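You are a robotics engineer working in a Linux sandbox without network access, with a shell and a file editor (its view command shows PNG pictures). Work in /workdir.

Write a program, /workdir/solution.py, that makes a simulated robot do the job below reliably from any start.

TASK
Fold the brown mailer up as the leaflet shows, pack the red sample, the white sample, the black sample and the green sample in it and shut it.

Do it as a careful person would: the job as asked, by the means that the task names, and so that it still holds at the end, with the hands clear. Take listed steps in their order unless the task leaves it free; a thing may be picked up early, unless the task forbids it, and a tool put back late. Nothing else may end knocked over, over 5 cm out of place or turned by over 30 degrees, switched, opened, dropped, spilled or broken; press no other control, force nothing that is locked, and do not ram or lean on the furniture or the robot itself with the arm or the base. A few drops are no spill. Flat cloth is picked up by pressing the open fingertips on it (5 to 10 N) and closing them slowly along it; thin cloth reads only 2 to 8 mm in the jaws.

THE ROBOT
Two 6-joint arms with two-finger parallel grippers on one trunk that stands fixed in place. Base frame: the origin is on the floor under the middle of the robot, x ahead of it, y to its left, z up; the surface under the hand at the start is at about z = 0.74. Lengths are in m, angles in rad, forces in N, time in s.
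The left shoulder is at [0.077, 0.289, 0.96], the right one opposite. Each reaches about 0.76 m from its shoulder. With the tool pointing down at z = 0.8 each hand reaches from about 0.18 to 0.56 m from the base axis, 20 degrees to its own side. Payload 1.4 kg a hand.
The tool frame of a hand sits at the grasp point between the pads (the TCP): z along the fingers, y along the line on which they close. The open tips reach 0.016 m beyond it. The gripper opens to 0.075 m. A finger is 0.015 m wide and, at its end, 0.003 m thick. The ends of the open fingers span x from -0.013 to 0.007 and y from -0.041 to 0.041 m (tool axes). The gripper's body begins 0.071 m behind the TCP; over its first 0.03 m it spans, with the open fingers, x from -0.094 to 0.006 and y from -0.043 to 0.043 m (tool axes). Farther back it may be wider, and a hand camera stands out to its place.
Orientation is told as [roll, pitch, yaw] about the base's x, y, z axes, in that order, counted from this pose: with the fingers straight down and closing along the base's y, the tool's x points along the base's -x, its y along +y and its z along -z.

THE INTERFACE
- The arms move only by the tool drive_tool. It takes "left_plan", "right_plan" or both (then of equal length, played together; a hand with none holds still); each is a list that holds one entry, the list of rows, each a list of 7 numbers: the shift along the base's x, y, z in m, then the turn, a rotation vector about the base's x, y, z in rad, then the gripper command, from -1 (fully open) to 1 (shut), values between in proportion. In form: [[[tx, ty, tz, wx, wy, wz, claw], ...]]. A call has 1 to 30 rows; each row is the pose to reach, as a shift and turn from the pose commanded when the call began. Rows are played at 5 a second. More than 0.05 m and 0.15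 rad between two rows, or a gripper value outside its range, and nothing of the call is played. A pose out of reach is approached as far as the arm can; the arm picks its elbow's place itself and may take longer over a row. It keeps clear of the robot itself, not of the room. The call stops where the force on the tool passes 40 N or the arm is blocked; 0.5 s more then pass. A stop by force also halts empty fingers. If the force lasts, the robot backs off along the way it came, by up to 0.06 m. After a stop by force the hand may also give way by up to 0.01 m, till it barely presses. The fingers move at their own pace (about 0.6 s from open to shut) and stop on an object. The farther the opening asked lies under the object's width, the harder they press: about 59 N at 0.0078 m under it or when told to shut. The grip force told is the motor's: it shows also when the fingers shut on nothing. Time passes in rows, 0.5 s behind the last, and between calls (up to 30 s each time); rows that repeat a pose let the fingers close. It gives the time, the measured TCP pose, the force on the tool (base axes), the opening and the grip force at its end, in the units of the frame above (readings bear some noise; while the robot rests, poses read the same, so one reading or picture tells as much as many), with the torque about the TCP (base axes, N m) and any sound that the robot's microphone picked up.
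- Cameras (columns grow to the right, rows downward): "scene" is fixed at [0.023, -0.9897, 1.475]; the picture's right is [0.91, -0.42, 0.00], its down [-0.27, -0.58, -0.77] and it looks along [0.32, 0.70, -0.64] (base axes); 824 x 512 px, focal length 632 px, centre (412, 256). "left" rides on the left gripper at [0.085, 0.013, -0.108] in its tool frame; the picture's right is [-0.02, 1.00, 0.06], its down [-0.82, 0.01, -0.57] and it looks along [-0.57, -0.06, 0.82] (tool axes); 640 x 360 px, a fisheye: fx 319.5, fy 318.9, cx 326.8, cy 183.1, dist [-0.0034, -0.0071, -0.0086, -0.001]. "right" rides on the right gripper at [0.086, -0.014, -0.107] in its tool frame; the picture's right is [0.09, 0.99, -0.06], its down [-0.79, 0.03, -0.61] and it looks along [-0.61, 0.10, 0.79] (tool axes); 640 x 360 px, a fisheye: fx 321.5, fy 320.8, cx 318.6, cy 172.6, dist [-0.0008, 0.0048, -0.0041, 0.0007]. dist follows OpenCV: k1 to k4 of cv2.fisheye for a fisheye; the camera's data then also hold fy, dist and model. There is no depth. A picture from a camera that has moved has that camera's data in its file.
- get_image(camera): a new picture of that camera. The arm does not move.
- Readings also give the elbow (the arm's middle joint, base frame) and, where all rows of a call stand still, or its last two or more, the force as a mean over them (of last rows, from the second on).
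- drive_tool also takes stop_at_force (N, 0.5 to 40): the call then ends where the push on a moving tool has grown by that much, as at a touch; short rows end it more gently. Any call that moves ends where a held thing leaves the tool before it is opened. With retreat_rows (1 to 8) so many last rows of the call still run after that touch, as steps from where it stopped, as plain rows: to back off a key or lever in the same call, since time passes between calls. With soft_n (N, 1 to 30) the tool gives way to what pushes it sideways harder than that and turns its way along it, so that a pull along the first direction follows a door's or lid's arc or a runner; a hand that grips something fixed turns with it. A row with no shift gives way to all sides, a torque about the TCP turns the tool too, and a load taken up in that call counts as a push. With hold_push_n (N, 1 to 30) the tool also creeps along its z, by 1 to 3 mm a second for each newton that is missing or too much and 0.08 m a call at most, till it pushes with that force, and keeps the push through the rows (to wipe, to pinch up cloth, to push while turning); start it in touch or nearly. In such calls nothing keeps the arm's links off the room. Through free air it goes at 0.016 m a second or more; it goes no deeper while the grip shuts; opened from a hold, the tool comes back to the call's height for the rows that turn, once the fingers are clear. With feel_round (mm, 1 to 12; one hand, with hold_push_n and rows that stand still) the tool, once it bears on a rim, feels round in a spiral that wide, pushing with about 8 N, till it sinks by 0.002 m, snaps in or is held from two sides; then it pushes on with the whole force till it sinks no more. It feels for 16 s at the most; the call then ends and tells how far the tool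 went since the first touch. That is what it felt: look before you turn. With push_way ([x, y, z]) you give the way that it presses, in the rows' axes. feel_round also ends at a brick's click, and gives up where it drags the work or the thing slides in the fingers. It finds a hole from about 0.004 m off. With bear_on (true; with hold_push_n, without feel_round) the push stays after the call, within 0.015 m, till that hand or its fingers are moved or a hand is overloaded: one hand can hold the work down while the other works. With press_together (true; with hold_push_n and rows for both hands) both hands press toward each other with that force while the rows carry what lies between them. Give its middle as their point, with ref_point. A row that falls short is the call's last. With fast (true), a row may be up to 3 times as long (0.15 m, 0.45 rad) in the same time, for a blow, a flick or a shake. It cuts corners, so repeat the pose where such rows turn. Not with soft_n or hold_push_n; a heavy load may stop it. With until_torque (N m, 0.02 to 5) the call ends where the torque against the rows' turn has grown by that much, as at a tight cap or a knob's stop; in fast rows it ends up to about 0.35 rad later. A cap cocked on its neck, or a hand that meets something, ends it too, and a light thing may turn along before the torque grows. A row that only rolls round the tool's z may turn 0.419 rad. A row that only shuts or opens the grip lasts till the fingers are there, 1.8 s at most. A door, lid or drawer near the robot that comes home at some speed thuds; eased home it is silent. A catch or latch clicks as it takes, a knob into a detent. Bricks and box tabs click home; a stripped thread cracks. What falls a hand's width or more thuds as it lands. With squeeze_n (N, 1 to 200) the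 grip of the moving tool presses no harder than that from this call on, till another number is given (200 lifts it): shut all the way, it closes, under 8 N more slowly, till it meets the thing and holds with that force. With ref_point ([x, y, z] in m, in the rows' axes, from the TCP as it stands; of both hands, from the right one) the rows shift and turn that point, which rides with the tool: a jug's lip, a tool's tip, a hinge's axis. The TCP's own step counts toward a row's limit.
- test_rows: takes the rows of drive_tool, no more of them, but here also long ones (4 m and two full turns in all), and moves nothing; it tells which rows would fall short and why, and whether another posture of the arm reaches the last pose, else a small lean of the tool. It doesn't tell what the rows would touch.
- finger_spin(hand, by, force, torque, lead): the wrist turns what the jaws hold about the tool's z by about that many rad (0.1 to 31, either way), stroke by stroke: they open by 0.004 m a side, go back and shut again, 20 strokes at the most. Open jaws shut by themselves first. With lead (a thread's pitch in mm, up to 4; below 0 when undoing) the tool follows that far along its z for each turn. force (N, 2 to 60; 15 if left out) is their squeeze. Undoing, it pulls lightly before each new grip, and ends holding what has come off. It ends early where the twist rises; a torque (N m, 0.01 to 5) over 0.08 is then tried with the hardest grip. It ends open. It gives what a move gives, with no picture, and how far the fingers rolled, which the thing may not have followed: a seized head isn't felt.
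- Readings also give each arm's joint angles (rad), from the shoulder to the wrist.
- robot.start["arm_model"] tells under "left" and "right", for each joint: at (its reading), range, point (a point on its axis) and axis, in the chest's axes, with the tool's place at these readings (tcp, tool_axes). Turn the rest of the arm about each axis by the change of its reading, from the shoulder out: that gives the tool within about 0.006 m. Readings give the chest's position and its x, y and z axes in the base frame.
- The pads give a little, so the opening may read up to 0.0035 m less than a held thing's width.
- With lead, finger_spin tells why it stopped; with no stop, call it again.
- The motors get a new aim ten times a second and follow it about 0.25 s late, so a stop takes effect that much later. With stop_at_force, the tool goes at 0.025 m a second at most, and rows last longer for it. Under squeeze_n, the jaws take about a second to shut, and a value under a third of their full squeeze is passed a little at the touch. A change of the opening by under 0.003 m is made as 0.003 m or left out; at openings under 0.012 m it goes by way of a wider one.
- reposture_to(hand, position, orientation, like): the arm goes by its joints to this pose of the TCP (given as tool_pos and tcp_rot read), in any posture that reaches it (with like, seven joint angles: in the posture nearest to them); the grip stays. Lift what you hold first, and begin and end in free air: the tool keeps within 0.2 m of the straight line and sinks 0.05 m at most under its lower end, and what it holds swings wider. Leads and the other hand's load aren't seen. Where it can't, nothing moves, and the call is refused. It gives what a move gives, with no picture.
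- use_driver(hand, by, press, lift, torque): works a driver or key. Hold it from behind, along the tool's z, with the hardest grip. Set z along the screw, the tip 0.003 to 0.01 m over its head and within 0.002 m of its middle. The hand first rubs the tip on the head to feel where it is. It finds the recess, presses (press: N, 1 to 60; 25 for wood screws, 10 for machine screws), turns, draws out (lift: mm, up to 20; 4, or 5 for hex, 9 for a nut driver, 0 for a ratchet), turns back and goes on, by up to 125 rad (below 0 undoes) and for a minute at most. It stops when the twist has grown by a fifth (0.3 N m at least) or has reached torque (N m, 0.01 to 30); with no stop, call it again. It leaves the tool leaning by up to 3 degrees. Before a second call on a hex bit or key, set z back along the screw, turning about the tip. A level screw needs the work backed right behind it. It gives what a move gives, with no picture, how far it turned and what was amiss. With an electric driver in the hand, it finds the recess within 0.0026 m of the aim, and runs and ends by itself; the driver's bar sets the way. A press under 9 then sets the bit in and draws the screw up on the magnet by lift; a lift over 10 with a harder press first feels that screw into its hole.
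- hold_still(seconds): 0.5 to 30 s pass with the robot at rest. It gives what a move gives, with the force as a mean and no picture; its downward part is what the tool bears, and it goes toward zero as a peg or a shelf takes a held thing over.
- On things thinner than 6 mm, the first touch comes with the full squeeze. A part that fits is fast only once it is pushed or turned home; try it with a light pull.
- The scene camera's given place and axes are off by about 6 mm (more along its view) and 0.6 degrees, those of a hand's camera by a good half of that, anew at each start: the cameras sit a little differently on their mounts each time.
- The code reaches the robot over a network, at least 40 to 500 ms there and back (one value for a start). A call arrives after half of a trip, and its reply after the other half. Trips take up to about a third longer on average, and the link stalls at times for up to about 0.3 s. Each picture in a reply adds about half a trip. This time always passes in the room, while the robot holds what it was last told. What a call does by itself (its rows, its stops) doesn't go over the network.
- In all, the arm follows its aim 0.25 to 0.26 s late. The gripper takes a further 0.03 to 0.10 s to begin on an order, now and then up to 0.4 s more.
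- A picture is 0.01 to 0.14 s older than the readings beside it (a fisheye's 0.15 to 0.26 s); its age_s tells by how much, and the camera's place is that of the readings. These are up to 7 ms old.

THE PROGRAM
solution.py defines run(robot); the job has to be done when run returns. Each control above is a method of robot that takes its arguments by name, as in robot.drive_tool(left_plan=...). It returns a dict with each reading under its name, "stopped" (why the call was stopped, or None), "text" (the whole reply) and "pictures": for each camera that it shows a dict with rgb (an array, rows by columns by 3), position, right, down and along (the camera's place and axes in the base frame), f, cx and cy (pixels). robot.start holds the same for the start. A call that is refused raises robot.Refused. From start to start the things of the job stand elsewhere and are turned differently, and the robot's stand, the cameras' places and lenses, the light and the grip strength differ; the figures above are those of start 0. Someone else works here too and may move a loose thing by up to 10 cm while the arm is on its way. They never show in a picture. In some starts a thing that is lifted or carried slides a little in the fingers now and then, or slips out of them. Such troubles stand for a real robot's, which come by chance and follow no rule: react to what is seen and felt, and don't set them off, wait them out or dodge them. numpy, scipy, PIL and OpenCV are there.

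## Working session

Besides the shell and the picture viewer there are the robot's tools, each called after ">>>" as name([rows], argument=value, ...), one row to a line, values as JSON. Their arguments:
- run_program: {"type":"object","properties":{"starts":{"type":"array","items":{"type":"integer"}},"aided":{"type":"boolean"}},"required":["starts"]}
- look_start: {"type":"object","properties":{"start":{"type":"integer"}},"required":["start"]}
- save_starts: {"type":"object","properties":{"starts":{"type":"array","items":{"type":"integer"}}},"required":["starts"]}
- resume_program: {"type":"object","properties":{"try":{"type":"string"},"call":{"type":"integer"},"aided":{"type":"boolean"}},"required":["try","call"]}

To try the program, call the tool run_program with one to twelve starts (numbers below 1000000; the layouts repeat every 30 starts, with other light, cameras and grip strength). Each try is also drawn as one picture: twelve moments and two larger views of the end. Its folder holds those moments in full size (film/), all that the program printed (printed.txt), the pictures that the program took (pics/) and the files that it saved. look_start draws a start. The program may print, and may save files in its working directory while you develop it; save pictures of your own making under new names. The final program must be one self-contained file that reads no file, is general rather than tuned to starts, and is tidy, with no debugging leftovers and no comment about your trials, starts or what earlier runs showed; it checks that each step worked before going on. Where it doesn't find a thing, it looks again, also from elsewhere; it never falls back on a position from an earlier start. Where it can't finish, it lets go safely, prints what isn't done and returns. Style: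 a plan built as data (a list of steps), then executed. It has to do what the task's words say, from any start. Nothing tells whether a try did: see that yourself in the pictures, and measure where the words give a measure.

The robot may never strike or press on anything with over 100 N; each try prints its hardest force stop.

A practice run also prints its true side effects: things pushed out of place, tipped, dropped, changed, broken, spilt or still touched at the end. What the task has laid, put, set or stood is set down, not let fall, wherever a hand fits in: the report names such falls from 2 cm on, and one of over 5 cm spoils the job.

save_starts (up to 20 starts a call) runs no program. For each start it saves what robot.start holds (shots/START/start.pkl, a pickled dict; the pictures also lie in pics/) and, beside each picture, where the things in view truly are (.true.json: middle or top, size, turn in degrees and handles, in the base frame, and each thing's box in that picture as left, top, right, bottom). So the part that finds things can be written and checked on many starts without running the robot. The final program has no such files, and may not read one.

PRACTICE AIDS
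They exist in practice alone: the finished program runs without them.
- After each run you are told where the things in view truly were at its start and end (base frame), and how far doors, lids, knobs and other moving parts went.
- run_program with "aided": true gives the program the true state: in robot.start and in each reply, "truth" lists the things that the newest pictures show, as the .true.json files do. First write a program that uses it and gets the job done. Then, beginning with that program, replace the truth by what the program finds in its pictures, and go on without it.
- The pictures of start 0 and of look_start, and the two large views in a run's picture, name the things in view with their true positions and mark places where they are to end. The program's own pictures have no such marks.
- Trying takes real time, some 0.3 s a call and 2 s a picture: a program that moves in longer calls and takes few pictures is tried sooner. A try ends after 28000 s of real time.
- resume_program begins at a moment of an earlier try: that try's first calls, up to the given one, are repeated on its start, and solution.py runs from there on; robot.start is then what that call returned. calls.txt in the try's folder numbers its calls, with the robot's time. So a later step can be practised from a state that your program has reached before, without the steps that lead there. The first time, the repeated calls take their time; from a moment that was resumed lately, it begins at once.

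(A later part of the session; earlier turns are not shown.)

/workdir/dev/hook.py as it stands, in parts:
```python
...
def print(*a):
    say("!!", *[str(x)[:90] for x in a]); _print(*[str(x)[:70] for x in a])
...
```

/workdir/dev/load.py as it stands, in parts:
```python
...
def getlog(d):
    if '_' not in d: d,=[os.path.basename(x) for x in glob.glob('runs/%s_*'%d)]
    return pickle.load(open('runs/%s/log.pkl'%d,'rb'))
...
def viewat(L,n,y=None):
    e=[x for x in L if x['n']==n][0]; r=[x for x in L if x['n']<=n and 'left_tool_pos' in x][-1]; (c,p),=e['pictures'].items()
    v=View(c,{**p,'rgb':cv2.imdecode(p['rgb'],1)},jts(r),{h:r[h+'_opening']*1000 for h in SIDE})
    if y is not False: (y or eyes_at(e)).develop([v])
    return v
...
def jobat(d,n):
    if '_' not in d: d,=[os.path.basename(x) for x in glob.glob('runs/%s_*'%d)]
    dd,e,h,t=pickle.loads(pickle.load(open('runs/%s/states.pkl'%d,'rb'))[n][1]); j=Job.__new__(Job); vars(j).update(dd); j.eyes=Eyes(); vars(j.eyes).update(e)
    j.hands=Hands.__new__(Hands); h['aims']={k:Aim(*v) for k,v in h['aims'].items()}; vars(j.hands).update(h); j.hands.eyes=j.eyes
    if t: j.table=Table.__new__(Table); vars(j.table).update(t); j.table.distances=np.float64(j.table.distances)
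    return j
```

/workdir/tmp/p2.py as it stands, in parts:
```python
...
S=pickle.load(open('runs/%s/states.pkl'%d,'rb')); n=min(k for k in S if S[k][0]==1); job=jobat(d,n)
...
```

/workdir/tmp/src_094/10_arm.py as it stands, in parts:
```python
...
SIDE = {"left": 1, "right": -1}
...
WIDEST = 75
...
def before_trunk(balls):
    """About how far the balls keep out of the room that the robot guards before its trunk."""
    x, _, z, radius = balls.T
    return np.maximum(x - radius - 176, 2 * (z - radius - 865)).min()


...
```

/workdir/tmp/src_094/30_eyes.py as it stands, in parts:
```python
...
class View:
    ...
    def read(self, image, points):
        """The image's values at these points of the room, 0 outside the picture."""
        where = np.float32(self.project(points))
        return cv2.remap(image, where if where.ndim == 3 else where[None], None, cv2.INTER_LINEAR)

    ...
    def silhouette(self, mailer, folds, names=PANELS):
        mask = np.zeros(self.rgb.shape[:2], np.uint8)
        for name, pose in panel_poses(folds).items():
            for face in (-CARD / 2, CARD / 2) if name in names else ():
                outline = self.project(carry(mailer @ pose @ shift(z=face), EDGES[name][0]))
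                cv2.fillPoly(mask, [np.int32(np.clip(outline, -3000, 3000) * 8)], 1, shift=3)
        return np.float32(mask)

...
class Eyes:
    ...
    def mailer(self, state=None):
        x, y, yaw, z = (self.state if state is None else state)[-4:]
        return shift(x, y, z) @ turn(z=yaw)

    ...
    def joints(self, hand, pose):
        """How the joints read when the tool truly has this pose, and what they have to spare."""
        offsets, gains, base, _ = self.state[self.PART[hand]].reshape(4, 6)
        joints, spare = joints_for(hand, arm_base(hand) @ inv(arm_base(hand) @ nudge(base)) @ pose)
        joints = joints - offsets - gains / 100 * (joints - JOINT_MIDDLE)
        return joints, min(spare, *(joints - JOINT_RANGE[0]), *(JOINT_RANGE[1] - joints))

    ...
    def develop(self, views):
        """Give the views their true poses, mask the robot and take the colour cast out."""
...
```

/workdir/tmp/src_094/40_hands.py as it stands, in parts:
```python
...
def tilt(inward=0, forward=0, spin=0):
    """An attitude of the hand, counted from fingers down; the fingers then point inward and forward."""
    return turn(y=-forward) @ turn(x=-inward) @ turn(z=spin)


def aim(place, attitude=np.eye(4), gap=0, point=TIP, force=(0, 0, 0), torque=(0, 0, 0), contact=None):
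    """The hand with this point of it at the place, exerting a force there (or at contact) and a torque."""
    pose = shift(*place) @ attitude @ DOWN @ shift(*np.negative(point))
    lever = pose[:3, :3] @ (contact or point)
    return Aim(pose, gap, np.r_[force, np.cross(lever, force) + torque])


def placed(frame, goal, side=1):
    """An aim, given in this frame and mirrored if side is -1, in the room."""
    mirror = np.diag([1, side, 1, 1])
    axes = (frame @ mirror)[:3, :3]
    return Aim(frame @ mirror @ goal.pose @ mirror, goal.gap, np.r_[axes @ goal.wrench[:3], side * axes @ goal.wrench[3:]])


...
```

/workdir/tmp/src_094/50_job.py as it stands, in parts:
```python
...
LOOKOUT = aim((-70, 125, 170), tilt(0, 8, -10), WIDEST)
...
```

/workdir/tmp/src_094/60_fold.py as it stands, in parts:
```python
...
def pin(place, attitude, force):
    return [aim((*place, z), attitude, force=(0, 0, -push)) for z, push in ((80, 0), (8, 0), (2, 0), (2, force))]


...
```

```bash
cd /workdir && cat src/40_hands.py src/50_job.py
```

```text
# ---------------------------------------------------------------- moving the hands

Aim = namedtuple("Aim", "pose gap wrench")
FULL_SQUEEZE = 200


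class Trouble(Exception):
    """A step has not gone as it should."""


def need(condition, otherwise):
    if not condition:
        raise Trouble(otherwise)


def tilt(inward=0, forward=0, spin=0):
    """An attitude of the hand, counted from fingers down; the fingers then point inward and forward."""
    return turn(y=-forward) @ turn(x=-inward) @ turn(z=spin)


def aim(place, attitude=np.eye(4), gap=0, point=TIP, force=(0, 0, 0), torque=(0, 0, 0), contact=None):
    """The hand with this point of it at the place, exerting a force there (or at contact) and a torque."""
    pose = shift(*place) @ attitude @ DOWN @ shift(*np.negative(point))
    lever = pose[:3, :3] @ (contact or point)
    return Aim(pose, gap, np.r_[force, np.cross(lever, force) + torque])


def placed(frame, goal, side=1):
    """An aim, given in this frame and mirrored if side is -1, in the room."""
    mirror = np.diag([1, side, 1, 1])
    axes = (frame @ mirror)[:3, :3]
    return Aim(frame @ mirror @ goal.pose @ mirror, goal.gap, np.r_[axes @ goal.wrench[:3], side * axes @ goal.wrench[3:]])


def blend(first, second, share):
    return Aim(between(first.pose, second.pose, share), *(a + (b - a) * share for a, b in zip(first[1:], second[1:])))


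def strides(first, second, longest, widest):
    step = change(first, second)
    return max(norm(step[:3]) / longest, norm(step[3:]) / widest)


class Hands:
    """Moves the tools to their true aims. The joints are springs, so a force is made by aiming beyond."""

    def __init__(self, robot, eyes):
        self.robot, self.eyes, self.reading = robot, eyes, robot.start
        self.sent, self.aims, self.drift = {}, {}, {}
        self.heard, self.squeeze, self.margin = "", FULL_SQUEEZE, 0
        for hand in SIDE:
            self.start_afresh(hand, self.gap(hand))

    def gap(self, hand):
        return 1000 * self.reading[f"{hand}_opening"]

    def joints(self, hand):
        roll, pitch, yaw = np.degrees(self.reading[f"{hand}_tcp_rot"])
        place = np.multiply(self.reading[f"{hand}_tool_pos"], 1000)
        return joints_for(hand, shift(*place) @ turn(z=yaw) @ turn(y=pitch) @ turn(x=roll) @ DOWN)[0]

    def pose(self, hand):
        return self.eyes.tool(hand, self.joints(hand))

    def shortfall(self, hand):
        return carry(self.aims[hand].pose, TIP) - carry(self.pose(hand), TIP)

    def start_afresh(self, hand, gap):
        """Command the pose that the hand has, so that the pose from which the next rows count is known."""
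        with suppress(self.robot.Refused):
            self.robot.reposture_to(hand=hand, position=list(self.reading[f"{hand}_tool_pos"]),
                                    orientation=list(self.reading[f"{hand}_tcp_rot"]),
                                    like=list(self.reading[f"{hand}_joint angles"]))
        self.sent[hand] = links(hand, self.joints(hand))[-1]
        self.aims[hand] = Aim(self.pose(hand), gap, np.zeros(6))
        self.drift[hand] = self.joints(hand), np.zeros(6)

    def view(self, camera):
        picture = self.robot.get_image(camera=camera)["pictures"][camera]
        return View(camera, picture, {hand: self.joints(hand) for hand in SIDE}, {hand: self.gap(hand) for hand in SIDE})

    def swing(self, hand, goal, start=None):
        """The way to an aim on which all joints turn evenly."""
        start = start or self.aims[hand]
        first, last = (self.eyes.joints(hand, end.pose)[0] for end in (start, goal))
        count = int(strides(start.pose, goal.pose, 80, 13) + abs(last - first)[5] / 60) + 1
        return [blend(start, goal, share)._replace(pose=self.eyes.tool(hand, first + (last - first) * share))
                for share in np.arange(1, count) / count] + [goal]

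    def move(self, paths, speed=150, wait=0, squeeze=None):
        """Lead each hand along its list of aims, in step with the other, then wait for so many seconds.

        A squeeze holds until another is given.
        """
        self.squeeze, self.margin = squeeze or self.squeeze, 0.5
        rows = [{hand: self.aims[hand] for hand in paths}]
        for index in range(max(map(len, paths.values()))):
            legs = {hand: (rows[-1][hand], path[min(index, len(path) - 1)]) for hand, path in paths.items()}
            count = int(np.ceil(max(max(strides(a.pose, b.pose, speed / 5, 7.5), abs(b.gap - a.gap) / 25,
                                        norm(b.wrench[:3] - a.wrench[:3]) / 6, 1) for a, b in legs.values()) - 1e-6))
            rows += [{hand: blend(*leg, (row + 1) / count) for hand, leg in legs.items()} for row in range(count)]
        rows = rows[1:] + rows[-1:] * round(5 * wait)
        while rows:
            rows = self.play(rows)

    def command(self, hand, goal):
        """The pose to ask for: beyond the aim by what the friction and the wanted force take up."""
        joints = self.eyes.joints(hand, goal.pose)[0]
        before, way = self.drift[hand]
        way = np.clip(way + 2 * (joints - before), -1, 1)
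        self.drift[hand] = joints, way
        joints = joints + way * JOINT_LAG + joint_torques(hand, joints, goal.wrench) / JOINT_STIFFNESS
        pose = links(hand, np.clip(joints, JOINT_RANGE[0] + self.margin, JOINT_RANGE[1] - self.margin))[-1]
        return shift(x=max(0, -before_trunk(arm_balls(hand, pose, goal.gap)))) @ pose

    def play(self, rows):
        """Send the rows, and return those that are left if the robot breaks off."""
        orders, last = [], self.sent
        for index, row in enumerate(rows):
            poses = {hand: self.command(hand, goal) for hand, goal in row.items()}
            count = 1 + int(max(strides(last[hand], poses[hand], 49, 8.4) for hand in row))
            orders += [(index, {hand: between(last[hand], poses[hand], (part + 1) / count) for hand in row})
                       for part in range(count)]
            last = poses
        for first in range(0, len(orders), 30):
            batch = orders[first:first + 30]
            plans = {f"{hand}_plan": [[self.order(hand, poses[hand], rows[index][hand].gap) for index, poses in batch]]
                     for hand in rows[0]}
            try:
                self.reading = self.robot.drive_tool(**plans, squeeze_n=self.squeeze)
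            except self.robot.Refused as refusal:
                raise Trouble(refusal) from refusal
            text, stopped = self.reading["text"], self.reading["stopped"]
            self.heard += "".join(re.findall(r"heard:.*", text))
            if stopped or "out of reach" in text:
                number = re.search(r"row (\d+)", stopped or text)
                index = batch[min(int(number[1]), len(batch)) - 1 if number else 0][0]
                return self.take_up(rows[index:], stopped)
            self.sent.update(batch[-1][1])
            self.aims.update(rows[batch[-1][0]])
        return []

    def take_up(self, rows, stopped):
        """The rows to go on with after a joint has met its end, a finger has lost touch or a press has jolted."""
        holding = {hand: goal for hand, goal in self.aims.items() if hand not in rows[0]}
        for hand, goal in {**(holding if stopped else {}), **rows[0]}.items():
            self.start_afresh(hand, goal.gap)
        rows = [{**holding, **row} for row in rows]
        if not stopped:
            self.margin += 2
            need(self.margin < 7 and "at its end" in self.reading["text"], "a pose was out of reach")
        elif "left the tool" not in stopped:
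            hand = "left" if "left hand" in stopped else "right"
            need("force" in stopped and norm(rows[0][hand].wrench[:3]) > 3, stopped)
            rows = [{**row, hand: row[hand]._replace(wrench=0.75 * row[hand].wrench)} for row in rows]
        return [{**self.aims, **holding}] * 2 + rows

    def order(self, hand, pose, gap):
        step = change(self.sent[hand], pose)
        return np.r_[step[:3] / 1000, np.radians(step[3:]), np.clip(1 - 2 * gap / WIDEST, -1, 1)].tolist()


# ---------------------------------------------------------------- the job and what is known about it

CAMERAS = ("left", "right", "scene")
HOME = aim((260, 270, 930), gap=WIDEST)
LOOKOUT = aim((-70, 125, 170), tilt(0, 8, -10), WIDEST)
SURVEY = [aim(place, tilt(*attitude), WIDEST) for place, attitude in (
    ((250, 300, 970), (0, 0, 0)), ((260, 100, 970), (0, 0, 0)), ((400, 170, 950), (0, 0, 60)),
    ((350, 150, 880), (40, 0, 85)), ((330, 100, 860), (25, 0, 0)), ((380, 200, 940), (0, 0, -80)))]
SEARCH = [HOME, aim((400, 260, 920), tilt(0, 10, 30), WIDEST), aim((330, 200, 930), tilt(0, 15, -40), WIDEST)]
CLOSE_UPS = [aim(place, tilt(*attitude), WIDEST) for place, attitude in (
    ((-20, 160, 70), (45, 5, 0)), ((20, 130, 110), (55, 0, 88)), ((-70, 130, 60), (0, 0, 0)),
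    ((0, 130, 50), (-10, 27, 0)), ((-10, 170, 130), (25, 5, -75)))]
ANYWHERE = grid(np.arange(170, 760, 14), np.arange(-640, 641, 14), np.arange(0, 180, 45))
NEARBY = grid(range(-24, 25, 8), range(-24, 25, 8), range(-24, 25, 12))


class Job:
    def __init__(self, robot):
        self.eyes = Eyes()
        self.hands = Hands(robot, self.eyes)
        self.folds = dict.fromkeys(PANELS, 0)
        self.samples, self.packed, self.upturned = {}, {}, {}
        self.table = self.route = self.berth = None

    def go(self, hand, path, other=None, **options):
        """Lead a hand along aims in the mailer's frame, and the other hand along other if that is given."""
        paths = {hand: path, OTHER[hand]: other}
        self.hands.move({hand: [placed(self.eyes.mailer(), goal, SIDE[hand]) for goal in path]
                         for hand, path in paths.items() if path}, **options)

    def visit(self, goal, frame=None, hands=SIDE):
        """Swing the hands through free air to an aim in a frame, the mailer's unless one is given."""
        frame = self.eyes.mailer() if frame is None else frame
        pressing = {hand: self.hands.aims[hand] for hand in hands if self.hands.aims[hand].wrench.any()}
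        if pressing:
            self.hands.move({hand: [Aim(shift(z=rise) @ goal.pose, goal.gap, np.zeros(6)) for rise in (0, 5, 15, 60)]
                             for hand, goal in pressing.items()})
        self.hands.move({hand: self.hands.swing(hand, placed(frame, goal, SIDE[hand])) for hand in hands}, 220, 0.2)

    def look(self, cameras=CAMERAS):
        views = [self.hands.view(camera) for camera in cameras]
        self.eyes.develop(views)
        return views

    def locate(self, views, panels=PANELS):
        """Bring the mailer's place up to date by the outline of these panels."""
        before = self.eyes.spot
        share = self.eyes.fit(views, self.folds, panels)
        if share < 0.55:
            first = self.eyes.spot
            for view in views:
                view.slack = np.zeros(6)
            self.eyes.develop(views)
            around = before + grid(np.arange(-120, 121, 20), np.arange(-120, 121, 20), np.arange(-40, 41, 10))
            self.eyes.state[Eyes.SPOT] = self.eyes.seek(views, self.folds, around, (10, 10, 5))[0]
            again = self.eyes.fit(views, self.folds, panels, (30, 20, 12, 8, 5, 3, 3))
            if again < max(share, 0.3):
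                self.eyes.state[Eyes.SPOT] = first if share > 0.3 else before
            need(max(share, again) > 0.3, "the mailer was not seen")

    def inspect(self, shapes=({},)):
        """Look at the box from the lookout. Bring its place up to date, and its folds by the likeliest of the shapes."""
        self.visit(LOOKOUT)
        views = self.look()
        self.folds.update(self.eyes.likeliest(views, self.folds, shapes))
        self.locate(views, BODY)
        self.folds.update(self.eyes.likeliest(views, self.folds, shapes))
        return views

    def nearer_hand(self, spot):
        return "left" if spot[1] > self.berth[1] else "right"

    def gauge(self, views, name, low, high, step=4):
        """Bring the angle of a crease up to date."""
        self.folds.update(self.eyes.likeliest(views, self.folds, [{name: angle} for angle in range(low, high + 1, step)]))
        return self.folds[name]

    def spy(self, views, colour, spots=ANYWHERE, step=(6, 6, 18)):
        """Note where a sample lies on the table, either way up, if the views show it near one of the spots."""
        self.samples.pop(colour, None)
        beside = [view.without(view.silhouette(self.eyes.mailer(), self.folds)) for view in views]
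        spot, match = find_sample(beside if self.folds["back"] else views, colour, self.eyes.table, spots, step)
        if match > (0.29 if colour == "white" else 0.15):
            self.samples[colour], self.upturned[colour] = spot, False
        elif self.table:
            free = np.minimum(self.table.room(spots), self.table.inset(spots))
            spot, match = find_upturned(beside, self.eyes.table, spots[free >= min(free.max(), 10)], step)
            if match > 0.5:
                self.samples[colour], self.upturned[colour] = spot, True
        return colour in self.samples

    def spy_closely(self, hand, colour, spot):
        """As spy, with the camera of a hand that hovers over the spot, and in the light that is there."""
        views = self.look([hand])
        around = grid(range(-60, 61, 5), range(-60, 61, 5), [self.eyes.table])
        views[0].balance(palest(views, lay_out(spot, around)[0], 60))
        return self.spy(views, colour, spot + NEARBY, (4, 4, 8))

    def holds_card(self, hand, name):
        need(0.7 < self.hands.gap(hand) < 6, f"the {name} is not in the fingers")

    def let_go(self):
        """Stop pressing, open, draw the fingers out and go home, as far as each of that can be done."""
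        slack = {hand: Aim(self.hands.pose(hand), goal.gap, np.zeros(6)) for hand, goal in self.hands.aims.items()}
        loose = {hand: goal._replace(gap=max(goal.gap, min(self.hands.gap(hand) + 30, WIDEST)))
                 for hand, goal in slack.items()}
        with suppress(Trouble):
            self.hands.move({hand: [slack[hand]] + [loose[hand]] * 3 for hand in SIDE}, squeeze=FULL_SQUEEZE)
        for hand, goal in loose.items():
            poses = [goal.pose @ shift(z=-back) for back in (0, 20, 50, 80, 110)]
            poses = [goal.pose] + [pose for pose in poses if self.eyes.joints(hand, pose)[1] > -15]
            poses.append(shift(z=max(self.eyes.table + 130 - poses[-1][2, 3], 0)) @ poses[-1])
            with suppress(Trouble):
                self.hands.move({hand: [goal._replace(pose=pose) for pose in poses]}, 100)
        for hand in SIDE:
            with suppress(Trouble):
                self.visit(HOME, np.eye(4), [hand])


# ---------------------------------------------------------------- finding things


def survey(job):
    """Find the flat blank and the samples, learn the arms' errors and map the table."""
    eyes, views = job.eyes, []
    for goal in SURVEY:
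        job.visit(goal, np.eye(4))
        views += [job.hands.view(camera) for camera in (SIDE if views else CAMERAS)]
    eyes.fit_mounts(views)
    eyes.develop(views)
    places = np.arange(220, 620, 30), np.arange(-300, 301, 30)
    guesses = [eyes.seek(views, {}, grid(*places, np.arange(yaw, yaw + 60, 15)), (15, 15, 7))
               for yaw in range(-150, 180, 60)]
    for spot, _ in sorted(guesses, key=lambda guess: -guess[1]):
        eyes.state[Eyes.SPOT] = *spot[:2], wrap(spot[2])
        if eyes.fit(views, {}, spans=(40, 30, 20, 12, 8, 5, 3, 3), learn=True) > 0.6:
            break
    else:
        raise Trouble("the flat mailer was not seen")
    for colour in COLOURS:
        job.spy(views, colour)
    take_stock(job)
    job.table = Table(views, eyes.mailer(), list(job.samples.values()))


def take_stock(job):
    """Look all over the table, from one place after another, for the samples whose place is not known."""
    views = []
    missing = [colour for colour in COLOURS if colour not in {**job.samples, **job.packed}]
    for goal in SEARCH:
        if missing:
            job.visit(goal, np.eye(4))
            views += job.look()
            missing = [colour for colour in missing if not job.spy(views, colour)]
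    need(not missing, f"the {' and the '.join(missing)} sample cannot be seen")
```

```bash
cd /workdir && cat src/80_plan.py && cat dev/build && sed -n 1,60p dev/dry2.py && cat runs/094_start135/out.txt | head -40
```

```text
# ---------------------------------------------------------------- the plan

Step = namedtuple("Step", "name act check arguments", defaults=[None, ()])
TRIES = 6


def make_plan():
    plan = [Step("find the mailer and the samples", survey),
            Step("move samples out of the way", make_room),
            Step("slide the mailer between the hands", slide_blank),
            Step("look at the mailer closely", calibrate)]
    for hand in SIDE:
        plan += [Step(f"fold the {hand} {end} ear", fold_ear, ear_stands, (hand, end)) for end in EAR_AT]
        plan += [Step(f"curl the {hand} side", curl_side, side_curls, (hand,))]
    plan += [Step("stand the walls up and lock the right side", lock_first_side, partial(side_stands, "right")),
             Step("lock the left side", lock_second_side, partial(side_stands, "left")),
             Step("set the box straight for packing", berth_box)]
    plan += [Step(f"pack the {colour} sample", pack, is_packed, (colour,)) for colour in COLOURS]
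    return plan + [Step("set the box straight for shutting", berth_box),
                   Step("fold the wings and the flap", crease_lid, lid_creased),
                   Step("shut the lid", shut_lid, lid_is_shut)]


def carry_out(job, step):
    """Do a step and check it. After trouble let go, see how things stand and try again."""
    for attempt in range(TRIES):
        try:
            if not (attempt and step.check and step.check(job, *step.arguments)):
                step.act(job, *step.arguments)
                need(not step.check or step.check(job, *step.arguments), "it does not look done")
            return True
        except Trouble as trouble:
            print(f"{step.name}: {trouble}")
            job.let_go()
    return False


def run(robot):
    job, plan = Job(robot), make_plan()
    for index, step in enumerate(plan):
        if not carry_out(job, step):
            print("Not done:", "; ".join(step.name for step in plan[index:]))
            return
    print("The mailer is folded, packed and shut.")
#!/usr/bin/env python
"build [final] [last=N] [first=N] [from=RUNDIR:CALL] [extra.py ...]"
import sys,glob,pickle,zlib,base64,os
os.chdir('/workdir'); A=dict(a.split('=') for a in sys.argv[1:] if '=' in a)
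s=''.join(open(f).read() for f in sorted(glob.glob('src/[0-9]*.py')))
if 'final' not in sys.argv:
    blob,first,n=None,0,0
    if 'from' in A:
        d,n=A['from'].split(':'); n=int(n); d,=glob.glob('runs/%s*'%d) if '_' not in d else ['runs/'+d]; first,b=pickle.load(open(d+'/states.pkl','rb'))[n]; blob=base64.b64encode(zlib.compress(b)).decode(); print('resume',d,n,'step',first)
    s+='\n_BLOB,_FIRST,_LAST,_N0=%r,%d,%s,%d\n'%(blob,int(A.get('first',first)),int(A['last'])+1 if 'last' in A else None,n)+open('dev/hook.py').read()+''.join(open(a).read() for a in sys.argv[1:] if a.endswith('.py'))
compile(s,'solution.py','exec'); open('solution.py','w').write(s)
"dry run of the skills on an ideal robot: dry2.py x,y,yaw ... [steps=a-b]"
exec(open('/workdir/dev/load.py').read())
sys.path.insert(0,'/workdir/dev'); import shape,inspect
@lru_cache(None)
def hc(g):
    A=shape.hand(g); X=[shape.cloud(V/1000,.008)*1000 for V in A.values()]; return np.vstack(X),sum([[k]*len(x) for k,x in zip(A,X)],[])
def pts(h,pose,g):
    X,n=hc(round(float(g)/5)*5); X=[carry(pose,X)]; n=list(n); P=links(h,joints_for(h,pose)[0]); o=[p[:3,3]/1000 for p in P]; a4=P[4][:3,0]; a3=P[3][:3,1]
    for k,a,b,r in (('j5',o[4]-a4*.03,o[4]-a4*.092,.031),('j4',o[3]-a3*.035,o[3]+a3*.035,.031),('fore',o[2],o[3],.035)):
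        Y=np.vstack([shape.cyl(a,a+(b-a)*t,r,10) for t in np.linspace(.1,1,6)])*1000; X.append(Y); n+=[k]*len(Y)
    return np.vstack(X),n
W={}
def note(kind,v,info):
    f=[x for x in inspect.stack(0) if '/src/' in x.filename and x.filename.split('/')[-1][:2] not in('40','50')]; k=(kind,'<'.join('%s:%d'%(x.function[:12],x.lineno) for x in f[:2]))
    if k not in W or v<W[k][0]: W[k]=(round(v),info)
class Fake:
    Refused=ZeroDivisionError
    def __init__(s): s.s={h:[placed(np.eye(4),HOME,SIDE[h]).pose,75] for h in SIDE}; s.t=0; s.n=0; s.start=s.out()
    def out(s):
        from scipy.spatial.transform import Rotation as Rot
        o=dict(text='',stopped=None,time_s=s.t)
        for h,(P,g) in s.s.items(): o.update({h+'_tool_pos':P[:3,3]/1000,h+'_tcp_rot':Rot.from_matrix((P@DOWN)[:3,:3]).as_euler('xyz'),h+'_opening':g/1000,h+'_ft_force':[0,0,0],h+'_joint angles':[]})
        return o
    def reposture_to(s,**k): pass
    def drive_tool(s,**k):
        s0=dict(s.s); P={h:k[h+'_plan'][0] for h in s.s if h+'_plan' in k}; s.n+=1; near=(999,)
        for i in range(len(list(P.values())[0])):
            for h in P:
                r=np.array(P[h][i]); Q=turn(*np.degrees(r[3:6]))@s0[h][0]; Q[:3,3]=s0[h][0][:3,3]+1000*r[:3]; assert strides(s.s[h][0],Q,50,8.59)<=1; s.s[h]=[Q,(1-r[6])*37.5]
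                X,n=hc(round(float(s.s[h][1])/5)*5); X=carry(Q,X); x=np.maximum(X[:,0]-175,X[:,2]-850); near=min(near,(x.min(),h,n[x.argmin()]))
            s.t+=.2
        if near[0]<6: note('BODY',near[0],near[1:])
        s.t+=.8; return s.out()
PTS={k:np.vstack([EDGES[k][0].mean(0)+(EDGES[k][0]-EDGES[k][0].mean(0))*t for t in np.linspace(0,1,14)]) for k in PANELS}
play0=Hands.play
def play(self,rows):
    lid=(99,); PP=panel_poses({**j.folds,'back':max(j.folds['back'],0)+1*(j.folds['back']>80)}); K=[k for k in PP if k in('lid','flap') or 'wing' in k]; cp=[carry(self.eyes.mailer()@PP[k],PTS[k]) for k in K]; cn=sum([[k]*len(c) for k,c in zip(K,cp)],[]); LT=cKDTree(np.vstack(cp))
    worst=(99,);low=(99,);lim=(99,)
    for i,row in list(enumerate(rows))[::-1]:
        A={**self.aims,**row}; C={h:pts(h,a.pose,a.gap) for h,a in A.items()}; (X,na),(Y,nb)=C.values(); d,jx=cKDTree(Y).query(X,distance_upper_bound=30); a=d.argmin()
        if d[a]<worst[0]: worst=(d[a],i,na[a],nb[jx[a]])
        for h in row:
            X,n=C[h]; z=np.where([x[:2] in('f0','f1','f2') for x in n],9999,X[:,2]); a=z.argmin(); low=min(low,(z[a]-self.eyes.table,i,h,n[a]))
            dd,jj=LT.query(X,distance_upper_bound=40); a=dd.argmin()
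            if dd[a]<lid[0]: lid=(dd[a],'%d/%d'%(i,len(rows)),h,n[a],cn[jj[a]])
            q,sp=joints_for(h,row[h].pose); q2=q+joint_torques(h,q,row[h].wrench)/JOINT_STIFFNESS; lim=min(lim,(min(sp,*(q2-JOINT_RANGE[0]),*(JOINT_RANGE[1]-q2)),i,h,str(np.int32(q2))))
    if 'wide' in sys.argv:
        for h in rows[0]:
            X=np.vstack([carry(inv(self.eyes.mailer()),pts(h,r[h].pose,r[h].gap)[0]) for r in rows[::-2]]); X=X[X[:,2]<255]
            if len(X):
                p=X[abs(X[:,1]).argmax()]
                if abs(p[1])>325: note('WIDE',-abs(p[1]),(h,np.int32(p)))
    if worst[0]<22: note('ARMS',worst[0],worst[1:])
    if lid[0]<25 and j.folds['back']>80: note('LID',lid[0],lid[1:])
    if low[0]<10: note('TABLE',low[0],low[1:])
    if lim[0]<3: note('LIMIT',lim[0],lim[1:])
    return play0(self,rows)
Job.spy_closely=lambda s,h,c,spot:s.samples.__setitem__(c,spot.copy()) or True; Hands.play=play; Hands.shortfall=lambda *a:np.zeros(3); Job.look=lambda *a,**k:[]; Job.locate=lambda *a,**k:None; Eyes.likeliest=lambda *a:{}; Hands.gap=lambda *a:8; Hands.heard=property(lambda s:'click',lambda s,v:None); Job.spy=lambda s,v,c,spots:s.samples.__setitem__(c,spots.mean(0)) or True; Job.gauge=lambda s,v,name,*a,**k:s.folds[name]; need=lambda *a:None; peek=lambda *a:None; mark=lambda *a:None
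class Free:
    room=lambda s,p:np.full(p.shape[:-1],300.); inset=room
#21 24s 0 find the mailer and the  | [282  -7  -8 751] err[-0.2 -1.5  0.2  1.1]
#32 79s 1 move samples out of the  | [282  -7  -8 751] err[-0.2 -1.5  0.2  1.1]
#46 100s 2 slide the mailer between | [383  -2  -2 751] err[-1.3 -1.6 -0.4  1.1]
#64 127s 3 look at the mailer close | [383  -2  -2 751] err[-0.9 -1.5 -0.4  1.2]
#74 151s 4 fold the left front ear | [383  -2  -2 751] err[-0.9 -2.  -0.4  1.2] lfe90
#80 170s 5 fold the left back ear | [383  -2  -2 751] err[-0.9  0.   0.6  1.2] lbe90
   gauge left top 30 true 15.8
#86 182s 6 curl the left side | [383  -2  -2 751] err[-0.9  0.   0.6  1.2] lT16 lI7
   gauge right front ear 88 true 8.2
#97 209s 7 fold the right front ear | [383  -4  -3 751] err[-0.9 -5.6  1.5  1.2] rfe8
!! fold the right back ear: it does not look done
#121 268s 8 fold the right back ear | [384   4  -4 751] err[-1.  -2.2  0.3  1.2] lbe80 rbe89
#127 281s 9 curl the right side | [384   4  -4 751] err[-1.  -2.2  0.3  1.2] rT17 rI6
!! stand the walls up and lock the right side: the front ear is not in the fingers
   fit 0.66 [385.1   4.4  -3.7]
!! stand the walls up and lock the right side: the front ear is not in the fingers
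   fit 0.65 [386.4   6.2  -3.9]
!! stand the walls up and lock the right side: the front ear is not in the fingers
   fit 0.67 [388.1   8.3  -4. ]
!! stand the walls up and lock the right side: the front ear is not in the fingers
   fit 0.67 [389.1   7.8  -4. ]
!! stand the walls up and lock the right side: the front ear is not in the fingers
   fit 0.67 [390.1   8.6  -4.1]
!! stand the walls up and lock the right side: the front ear is not in the fingers
#202 433s 10 stand the walls up and l | [390   9  -4 751] err[-2.9 -3.4 -0.1  1.2]
!! Not done: stand the walls up and lock the right side; lock the left side; set the box straight for p
real 569s cpu 37s
```

```bash
cd /workdir && sed -n 1,110p src/30_eyes.py && grep -n "def likeliest" -A22 src/30_eyes.py && cat dev/load.py && ls runs/094_start135 runs/094_start135/pics | head -30
```

```text
# ---------------------------------------------------------------- pictures

GLARE = 252


class View:
    """One picture. Its camera's true pose, and with it the robot's outline, are filled in by Eyes."""

    def __init__(self, camera, picture, joints, gaps):
        self.camera, self.joints, self.gaps = camera, joints, gaps
        self.rgb = cv2.GaussianBlur(np.float32(picture["rgb"]), (0, 0), 0.8) + 4
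        self.focal = np.array([picture["f"], picture.get("fy") or picture["f"]])
        self.centre = np.array([picture["cx"], picture["cy"]])
        self.fisheye = picture["dist"] if picture.get("model") == "fisheye" else None
        self.pose = shift(*np.multiply(picture["position"], 1000))
        left, _, right = np.linalg.svd(np.transpose([picture["right"], picture["down"], picture["along"]]))
        self.pose[:3, :3] = left @ right
        self.mount = inv(links(camera, joints[camera])[-1]) @ self.pose if camera in SIDE else self.pose
        self.slack = np.zeros(6)
        self.clear = self.tint = self.brown = self.card = None

    def pixels(self, local):
        """Where points, given in the camera's own frame, fall in the picture."""
        if self.fisheye is None:
            return self.centre + self.focal * local[..., :2] / np.maximum(local[..., 2:], 1)
        radius = np.hypot(local[..., :1], local[..., 1:2]) + 1e-9
        angle = np.minimum(np.arctan2(radius, local[..., 2:]), 1.4)
        bent = angle * np.polyval([*self.fisheye[::-1], 1], angle ** 2)
        return self.centre + self.focal * local[..., :2] * (bent / radius)

    def project(self, points):
        return self.pixels(carry(inv(self.pose), points))

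    def read(self, image, points):
        """The image's values at these points of the room, 0 outside the picture."""
        where = np.float32(self.project(points))
        return cv2.remap(image, where if where.ndim == 3 else where[None], None, cv2.INTER_LINEAR)

    def hide(self, balls):
        """Mark what the robot covers, and the dark corners of a fisheye."""
        clear = np.ones(self.rgb.shape[:2], np.uint8)
        if self.fisheye is not None:
            clear = cv2.circle(0 * clear, np.int32(self.centre).tolist(), int(0.96 * self.focal[0]), 1, -1)
            carriages = self.centre + self.focal * [(-0.6, 0.3), (0.6, 1)]
            cv2.rectangle(clear, *np.int32(carriages).tolist(), 0, -1)
        ring = np.arange(0, 360, 30)[:, None]
        for middle, radius in zip(carry(inv(self.pose), balls[:, :3]), balls[:, 3]):
            if middle[2] > 0 and norm(middle) > 1.05 * radius:
                axes = np.linalg.svd(middle[None])[2] * radius / np.sqrt(1 - radius ** 2 / (middle @ middle))
                cv2.fillPoly(clear, [np.int32(self.pixels(middle + cos(ring) * axes[1] + sin(ring) * axes[2]))], 0)
        self.clear = np.float32(clear)

    def balance(self, white):
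        """Express the colours against the table's: brightness, warmth and greenness, all as logarithms."""
        red, green, blue = np.moveaxis(np.log(self.rgb / np.float32(white)), -1, 0)
        self.tint = np.dstack([green, red - blue, green - (red + blue) / 2])
        self.brown = ramp(red - blue, 0.09, 0.25) * self.clear
        self.card = 2 * self.brown - self.clear

    def without(self, mask):
        """This view with a part of it blanked out."""
        view, rest = copy(self), 1 - cv2.dilate(mask, np.ones((5, 5)))
        view.clear, view.brown = self.clear * rest, self.brown * rest
        return view

    def silhouette(self, mailer, folds, names=PANELS):
        mask = np.zeros(self.rgb.shape[:2], np.uint8)
        for name, pose in panel_poses(folds).items():
            for face in (-CARD / 2, CARD / 2) if name in names else ():
                outline = self.project(carry(mailer @ pose @ shift(z=face), EDGES[name][0]))
                cv2.fillPoly(mask, [np.int32(np.clip(outline, -3000, 3000) * 8)], 1, shift=3)
        return np.float32(mask)

    def outline(self, mailer, folds, names):
        """The points of these panels that bound the mailer in the picture, and the outward way at each."""
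        points, ways = [], []
        for name, pose in panel_poses(folds).items():
            if name in names:
                edge, way, corner = EDGES[name]
                points.append([carry(pose @ shift(z=face), edge[corner > 3]) for face in (-CARD / 2, CARD / 2)])
                ways.append(way[corner > 3] @ pose[:3, :3].T)
        points, ways = np.tile(np.concatenate(points, 1), (1, 2, 1)), np.vstack(ways)
        spots = self.project(carry(mailer, points))
        along = self.project(carry(mailer, points[0] + np.r_[ways, -ways])) - spots[0]
        outward = along[:, ::-1] * (1, -1) / (norm(along, axis=1, keepdims=True) + 1e-9)
        outer = ((spots * outward).sum(-1).argmax(0), np.arange(len(outward)))
        points, spots = points[outer], spots[outer]
        covered = profile(self.silhouette(mailer, folds), spots, outward, [-4, -2, 2, 3.5, 5]) > 0.5
        keep = (covered == (True, True, False, False, False)).all(1)
        return points[keep], spots[keep], outward[keep]

    def card_edges(self, spots, outward, span):
        """How far outward of each spot the card ends, in pixels, and whether it ends within the span."""
        steps = np.arange(-span - 5, span + 5.1, 0.5)
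        blue, warmth, clear = (profile(image, spots, outward, steps)
                               for image in (self.rgb[..., 2], self.tint[..., 1], self.clear))
        inner, outer = np.s_[:, 2:-18], np.s_[:, 18:-2]
        slope = blue[:, 11:-9] - blue[:, 9:-11]
        likely = (warmth[inner] - warmth[outer] > 0.15) & (blue[outer] > 1.2 * blue[inner])
        strength = slope * likely * (clear[inner] * clear[outer] > 0.9)
        rows, peak = np.arange(len(spots)), 1 + strength[:, 1:-1].argmax(1)
        before, at, after = (slope[rows, peak + step] for step in (-1, 0, 1))
        fine = np.clip(0.25 * (before - after) / np.minimum(before - 2 * at + after, -1e-6), -0.5, 0.5)
        return steps[10 + peak] + fine, (strength[rows, peak] > 2.5) & (at >= np.maximum(before, after))


def profile(image, spots, ways, steps):
    """The image's values along a line through each spot."""
    where = spots[:, None] + ways[:, None] * np.asarray(steps)[:, None]
    return ndimage.map_coordinates(image, [where[..., 1], where[..., 0]], order=1)
286:    def likeliest(self, views, folds, changes):
287-        """The one of these changes to the folds that best matches the views, or else is the smallest."""
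288-        def match(angles):
289-            shapes = (view.silhouette(self.mailer(), {**folds, **angles}) for view in views)
290-            return (sum(np.vdot(shape, view.card) for shape, view in zip(shapes, views))
291-                    - 4 * sum(abs(angle - folds[name]) for name, angle in angles.items()))
292-
293-        return max(changes, key=match)
294-
295-
import sys,glob,pickle,time,os
os.chdir('/workdir')
for f in sorted(glob.glob('/workdir/src/[0-9]*.py')): exec(compile(open(f).read(),f,'exec'))
np.set_printoptions(precision=1,suppress=True,linewidth=200)
def readpose(d,h):
    r,p,y=np.degrees(d[h+'_tcp_rot']); return shift(*np.multiply(d[h+'_tool_pos'],1000))@turn(z=y)@turn(y=p)@turn(x=r)@DOWN
def oldviews(path):
    L=pickle.load(open(path+'/log.pkl','rb')); V=[]; T={}
    for d in L:
        for t in d.get('truth',[]): T[t['name']]=t
        if d['tag']=='pic':
            for c,p in d['pictures'].items(): V.append(View(c,p,{h:joints_for(h,readpose(d,h))[0] for h in SIDE},{h:d[h+'_opening']*1000 for h in SIDE}))
    return V,T
def sheet(ims,cols,w,path='tmp/a.png'):
    ims=[cv2.resize(np.uint8(np.clip(i,0,255)),(w,int(w*ims[0].shape[0]/ims[0].shape[1])),interpolation=cv2.INTER_AREA) for i in ims]; ims+=[ims[0]*0]*(-len(ims)%cols)
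    cv2.imwrite(path,np.vstack([np.hstack(ims[i:i+cols]) for i in range(0,len(ims),cols)])[...,::-1])
SURV=(1,2,4,7,9,12,15,16,19,20,24,25)
def surveyed(s):
    V,T=oldviews(f'runs/049_start{s}'); e=Eyes(); e.state,e.doubt,sl=pickle.load(open(f'tmp/s{s}.pkl','rb'))
    for v,x in zip(V,sl): v.slack=x
    e.develop(V); return V,T,e
def getlog(d):
    if '_' not in d: d,=[os.path.basename(x) for x in glob.glob('runs/%s_*'%d)]
    return pickle.load(open('runs/%s/log.pkl'%d,'rb'))
def eyes_at(e):
    y=Eyes(); y.state=e['state'].copy(); y.white=dict(e['white']); return y
def jts(e): return {h:joints_for(h,readpose(e,h))[0] for h in SIDE}
def viewat(L,n,y=None):
    e=[x for x in L if x['n']==n][0]; r=[x for x in L if x['n']<=n and 'left_tool_pos' in x][-1]; (c,p),=e['pictures'].items()
    v=View(c,{**p,'rgb':cv2.imdecode(p['rgb'],1)},jts(r),{h:r[h+'_opening']*1000 for h in SIDE})
    if y is not False: (y or eyes_at(e)).develop([v])
    return v
def truthat(L,n):
    T={}
    for e in L:
        if e['n']<=n:
            for t in e.get('truth',[]): T[t['name']]=t
    return T
def jobat(d,n):
    if '_' not in d: d,=[os.path.basename(x) for x in glob.glob('runs/%s_*'%d)]
    dd,e,h,t=pickle.loads(pickle.load(open('runs/%s/states.pkl'%d,'rb'))[n][1]); j=Job.__new__(Job); vars(j).update(dd); j.eyes=Eyes(); vars(j.eyes).update(e)
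    j.hands=Hands.__new__(Hands); h['aims']={k:Aim(*v) for k,v in h['aims'].items()}; vars(j.hands).update(h); j.hands.eyes=j.eyes
    if t: j.table=Table.__new__(Table); vars(j.table).update(t); j.table.distances=np.float64(j.table.distances)
    return j
runs/094_start135:
calls.txt
film
film.png
log.pkl
out.txt
pics
printed.txt
solution.py
states.pkl

runs/094_start135/pics:
000_left.json
000_left.png
000_right.json
000_right.png
000_scene.json
000_scene.png
004_left.json
004_left.png
005_right.json
005_right.png
006_scene.json
006_scene.png
008_left.json
008_left.png
009_right.json
009_right.png
012_left.json
012_left.png
```

```bash
cd /workdir && cat dev/hook.py && sed -n 60,100p dev/dry2.py && cat src/20_mailer.py
```

```text
# ================================================================ development hook
import pickle as _pk, base64 as _b64, time as _time, zlib as _z, traceback as _tb
np.set_printoptions(precision=1, suppress=True, linewidth=200)
_OUT = []
def say(*a):
    _OUT.append(" ".join(map(str, a))); open("out.txt", "w").write("\n".join(_OUT) + "\n")
_print = print
def print(*a):
    say("!!", *[str(x)[:90] for x in a]); _print(*[str(x)[:70] for x in a])
_ABBR = {"front wall": "F", "back wall": "B", "lid": "LID", "tuck flap": "TK"}
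for _h in SIDE:
    for _k, _v in (("lid wing", "W"), ("front ear", "fe"), ("back ear", "be"), ("outer wall", "O"), ("wall top", "T"), ("inner wall", "I")):
        _ABBR[f"{_h} {_k}"] = _h[0] + _v
class _Spy:
    def __init__(s, robot):
        s.r, s.start, s.Refused, s.n, s.T, s.age, s.log, s.t = robot, robot.start, robot.Refused, _N0, {}, {}, [], 0; s.note("start", {**robot.start, "text": ""})
    def note(s, name, d):
        for t in d.get("truth", []): s.T[t["name"]] = t; s.age[t["name"]] = s.n
        s.t = d.get("time_s", s.t)
        e = {k: v for k, v in d.items() if k not in ("pictures", "arm_model")}; e["n"] = s.n; e["call"] = name
        e["where"] = " ".join([f.name for f in _tb.extract_stack() if "solution" in f.filename and f.name not in ("note", "g", "play", "move", "go", "view", "run", "carry_out", "<listcomp>", "<dictcomp>")][-1:])
        e["pictures"] = {c: {**p, "rgb": cv2.imencode(".jpg", np.uint8(p["rgb"]), [1, 97, cv2.IMWRITE_JPEG_SAMPLING_FACTOR, cv2.IMWRITE_JPEG_SAMPLING_FACTOR_444])[1]} for c, p in (d.get("pictures") or {}).items()}
        j = getattr(s, "job", None)
        if j: e.update(state=j.eyes.state.copy(), folds=dict(j.folds), white=dict(j.eyes.white))
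        s.log.append(e)
        for line in d.get("text", "").split("\n"):
            if re.search("heard|leant|out of reach|stopped in", line): say("   #%d" % s.n, line[:80])
    def __getattr__(s, name):
        f = getattr(s.r, name)
        def g(**k):
            d = f(**k); s.n += 1; s.note(name, d); return d
        return g
def _true(job, name="brown mailer"):
    t = job.hands.robot.T.get(name)
    return None if t is None else np.r_[np.multiply(t["centre"][:2], 1000), wrap(t["yaw"] + 90 * (name == "brown mailer")), t["centre"][2] * 1000]
def _status(job, tag):
    r = job.hands.robot; t = _true(job); o = "#%d %.0fs %s | %s" % (r.n, r.t, tag, np.int32(np.round(job.eyes.state[-4:])))
    if t is not None and r.n - r.age["brown mailer"] < 4: d = job.eyes.state[-4:] - t; d[2] = wrap(d[2]); o += " err%s" % d
    A = {a: round(r.T["brown mailer " + k]["now"]) for k, a in _ABBR.items() if r.n - r.age.get("brown mailer " + k, -9) < 4}
    o += "".join(" %s%d" % (a, v) for a, v in A.items() if abs(v - _SEEN.get(a, 0)) > 2)
    _SEEN.update({a: v for a, v in A.items() if abs(v - _SEEN.get(a, 0)) > 2}); say(o)
_SEEN = {}
def peek(job, tag, cameras=("scene",)):
    for c in cameras: job.hands.robot.get_image(camera=c)
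    _status(job, "  ." + tag + " g%.0f/%.0f" % (job.hands.gap("left"), job.hands.gap("right")))
def _wrap(cls, name, after):
    f = getattr(cls, name)
    def g(self, *a, **k):
        out = f(self, *a, **k); after(self, out, *a, **k); return out
    setattr(cls, name, g)
def _after_spy(job, out, views, colour, *a, **k):
    t = _true(job, colour + " sample"); s = job.samples.get(colour)
    if not out or t is None or norm(s[:2] - t[:2]) > 8 or abs(wrap(s[2] - t[2], 180)) > 5: say("   spy", colour, out, s, "true", t)
def _after_fit(eyes, out, *a, **k):
    if out < 0.7: say("   fit %.2f" % out, eyes.spot)
def _after_gauge(job, out, views, name, *a, **k):
    key = {"front": "front wall", "back": "back wall", "flap": "tuck flap"}.get(name, name.replace("outer", "outer wall").replace("top", "wall top").replace("inner", "inner wall").replace("wing", "lid wing"))
    t = job.hands.robot.T.get("brown mailer " + key)
    if t is None or abs(t["now"] - out) > 6: say("   gauge", name, out, "true", t and t["now"])
_wrap(Job, "spy", _after_spy); _wrap(Eyes, "fit", _after_fit); _wrap(Job, "gauge", _after_gauge)
def _freeze(job):
    d = {k: v for k, v in vars(job).items() if k not in ("eyes", "hands", "table")}
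    h = {k: v for k, v in vars(job.hands).items() if k not in ("robot", "eyes", "reading")}; h["aims"] = {k: tuple(v) for k, v in h["aims"].items()}
    t = job.table and {k: np.float16(v) if k == "distances" else v for k, v in vars(job.table).items() if k != "bare"}
    return _pk.dumps((d, vars(job.eyes), h, t))
def _thaw(job, blob):
    d, e, h, t = _pk.loads(blob); vars(job).update(d); vars(job.eyes).update(e); job.hands.move({k: [Aim(*v)] for k, v in h["aims"].items()})
    if t: job.table = Table.__new__(Table); vars(job.table).update(t); job.table.distances = np.float64(job.table.distances)
_STATES = {}
def mark(job, index):
    _STATES[job.hands.robot.n] = index, _freeze(job)
class _Halt(BaseException): pass
_Job0, _plan0, _carry0, _run0 = Job, make_plan, carry_out, run
def Job(robot):
    job = robot.job = _Job0(robot)
    if _BLOB: _thaw(job, _z.decompress(_b64.b64decode(_BLOB)))
    return job
def make_plan():
    return _plan0()[_FIRST:_LAST]
def carry_out(job, step):
    names = [s.name for s in _plan0()]; index = names.index(step.name) if step.name in names else -1
    mark(job, index); ok = _carry0(job, step); _status(job, "%d %s" % (index, step.name[:24])); mark(job, index + 1); return ok
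def run(robot):
    spy = _Spy.__new__(_Spy); spy.job = None; spy.__init__(robot); t0 = _time.time()
    try: _run0(spy)
    except _Halt: say("halt")
    except Exception: say(_tb.format_exc()[-900:])
    say("real %.0fs cpu %.0fs" % (_time.time() - t0, _time.process_time()))
    _pk.dump(spy.log, open("log.pkl", "wb")); _pk.dump(_STATES, open("states.pkl", "wb"))
    room=lambda s,p:np.full(p.shape[:-1],300.); inset=room
A=dict(a.split('=') for a in sys.argv[1:] if '=' in a); a,b=map(int,A.get('steps','3-99').split('-'))
for spot in [x for x in sys.argv[1:] if ',' in x]:
    W.clear(); f=Fake(); j=Job(f); j.eyes.state[-4:]=*map(float,spot.split(',')),742; j.eyes.fit=lambda *a,**k:1; j.table=Free(); j.route=[j.eyes.spot]; j.berth=j.eyes.spot
    j.samples={c:np.array(s,float) for c,s in zip(COLOURS,((300,400,0),(410,-377,-148),(270,-330,177),(507,345,-67)))}
    j.upturned=dict.fromkeys(COLOURS,False)
    if a>3: j.visit(LOOKOUT)
    if a>9: j.folds.update({k:88 for k in PANELS if 'ear' in k})
    if a>16: j.folds["flap"]=44
    for st in make_plan()[a:b+1]:
        st.act(j,*st.arguments)
        if st.act is pack: k=len(j.packed); j.packed[st.arguments[0]]=in_room(j.eyes.spot,*SLOTS[[0,1,3,2][k]][:2],90); j.samples.pop(st.arguments[0],0); j.visit(LOOKOUT)
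        elif st.check: st.check(j,*st.arguments)
    print('==',spot,'%.0fs %d calls'%(f.t,f.n))
    for k,v in W.items(): print(' ',*k,v[0],*v[1])
# ---------------------------------------------------------------- the mailer and the samples

CARD = 3
SAMPLE = np.array([62, 42, 18])
COLOURS = ("red", "white", "black", "green")
Panel = namedtuple("Panel", "parent hinge outward corners")


def cut_blank():
    """The panels of the flat blank. Each hangs on its parent by a crease through the point hinge."""
    def whole(half):
        return half + [(x, -y) for x, y in reversed(half)]

    panels = {
        "floor": Panel(None, None, None, whole([(-64, 103.2), (64, 103.2)])),
        "front": Panel("floor", (-64, 0), (-1, 0), whole([(-126.4, 100), (-64, 100)])),
        "back": Panel("floor", (64, 0), (1, 0), whole([(64, 100), (127.2, 100)])),
        "lid": Panel("back", (127.2, 0), (1, 0), whole([(127.2, 92), (251.5, 92)])),
        "flap": Panel("lid", (251.5, 0), (1, 0), whole([(251.5, 88), (293, 87), (303, 83), (308, 72)])),
    }
    for hand, side in SIDE.items():
        for name, parent, corners in (
                ("front ear", "front", [(-124.5, 100), (-121.5, 133), (-110, 159.7), (-67, 159.7), (-66, 100)]),
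                ("back ear", "back", [(66, 100), (67, 159.7), (110, 159.7), (121.5, 133), (124.5, 100)]),
                ("outer", "floor", [(-64.5, 103.2), (-64.5, 166.2), (64.5, 166.2), (64.5, 103.2)]),
                ("top", f"{hand} outer", [(-60.5, 166.2), (-60.5, 173.1), (60.5, 173.1), (60.5, 166.2)]),
                ("inner", f"{hand} top", [(-60.5, 173.1), (-58.5, 233.2), (-45, 233.2), (-45, 236.1), (-22, 236.1),
                                          (-22, 233.2), (22, 233.2), (22, 236.1), (45, 236.1), (45, 233.2),
                                          (58.5, 233.2), (60.5, 173.1)]),
                ("wing", "lid", [(129, 92), (131, 103), (138.5, 114), (148, 124), (163, 135), (182, 145.7),
                                 (226.5, 145.7), (244, 92)])):
            panels[f"{hand} {name}"] = Panel(parent, (0, side * corners[0][1]), (0, side),
                                             [(x, side * y) for x, y in corners])
    return panels


def trace(corners):
    """Points all round a panel, the way its edge runs at each, and their distance from a corner."""
    rows = []
    for a, b in zip(np.array(corners), np.roll(corners, -1, 0)):
        length = norm(b - a)
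        for along in np.linspace(0, length, int(length / 5) + 1, endpoint=False):
            rows.append([*(a + (b - a) * along / length), 0, *((b - a) / length), 0, min(along, length - along)])
    rows = np.array(rows)
    return rows[:, :3], rows[:, 3:6], rows[:, 6]


PANELS = cut_blank()
BODY = ["floor", "front", "back"] + [f"{hand} {part}" for hand in SIDE for part in ("outer", "top")]
EDGES = {name: trace(panel.corners) for name, panel in PANELS.items()}


def panel_poses(folds):
    """Where the folds (panel: angle at its crease) take each panel from its place in the flat blank."""
    poses = {"floor": np.eye(4)}
    for name, (parent, hinge, outward, _) in PANELS.items():
        if parent:
            angle = folds.get(name, 0)
            bend = turn(outward[1] * angle, -outward[0] * angle)
            poses[name] = poses[parent] @ shift(*hinge) @ bend @ shift(-hinge[0], -hinge[1])
    return poses


def card_points(folds, pitch):
    """Points spread evenly over the card."""
    flat = grid(np.arange(-120, 310, pitch), np.r_[-np.arange(pitch, 234, pitch), np.arange(0, 234, pitch)], [0])
    points = []
    for name, pose in panel_poses(folds).items():
        outline = np.float32(PANELS[name].corners)
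        points.append(carry(pose, flat[[cv2.pointPolygonTest(outline, (x, y), False) > 0 for x, y, _ in flat]]))
    return np.vstack(points)
```

```bash
cd /workdir && cat > tmp/e1.py <<'E'
exec(open('/workdir/dev/load.py').read())
C={'look':LOOKOUT}
for x,z,l in ((-80,160,-6),(-90,160,0),(-70,170,-4),(-70,170,-10),(-90,170,-4),(-60,170,-12),(-80,140,-8)):
    C[(x,z,l)]=aim((x,125,z),tilt(0,l,-10),WIDEST)
R={k:[] for k in C}
for d in sorted(glob.glob('runs/094_*')+glob.glob('runs/092_*')):
    d=os.path.basename(d); S=pickle.load(open(f'runs/{d}/states.pkl','rb')); n=min(k for k,v in S.items() if v[0]==4)
    j=jobat(d,n); L=getlog(d)
    for h in SIDE:
        e=[x for x in L if x['n']<=n and h in x['pictures'] and x['call']=='get_image'][-1]
        for k,g in C.items():
            pose=placed(j.eyes.mailer(),g,SIDE[h]).pose; q,m=j.eyes.joints(h,pose)
            v=viewat(L,e['n'],False); v.joints={hh:j.eyes.joints(hh,placed(j.eyes.mailer(),pin((0,30),tilt(25),24)[-1],SIDE[hh]).pose)[0] for hh in SIDE}; v.joints[h]=q; v.gaps={hh:0 for hh in SIDE}; v.gaps[h]=75
            j.eyes.develop([v]); row=[m,j.eyes.before_trunk(h,pose,75)]
            for name in (f'{h} front ear',f'{h} back ear'):
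                a=v.silhouette(j.eyes.mailer(),{}); b=v.silhouette(j.eyes.mailer(),{name:88})
                row.append((abs(a-b)*v.clear).sum())
            R[k].append(row)
for k,r in R.items(): r=np.array(r); print(k,'min',r.min(0),'median',np.median(r,0))
E
python tmp/e1.py
```

```text
look min [  23.5  110.     2.  1463. ] median [  28.1  110.  2624.  1694.5]
(-80, 160, -6) min [  10.9  106.1 3164.  1595. ] median [  18.   110.  3738.5 1840.5]
(-90, 160, 0) min [  18.3   95.  2697.  1426. ] median [  23.9  108.2 3737.5 1658. ]
(-70, 170, -4) min [   9.8  110.  1806.  1588. ] median [  16.9  110.  3548.5 1844.5]
(-70, 170, -10) min [   2.4  110.  2958.  1677. ] median [  11.3  110.  3497.5 1936. ]
(-90, 170, -4) min [  12.    95.8 2942.  1452. ] median [  18.2  109.6 3455.  1672.5]
(-60, 170, -12) min [  -2.1  110.  2762.  1788. ] median [   8.2  110.  3471.5 2061.5]
(-80, 140, -8) min [  12.8  106.3 3589.  1444. ] median [  20.4  110.  4236.5 1972.5]
```

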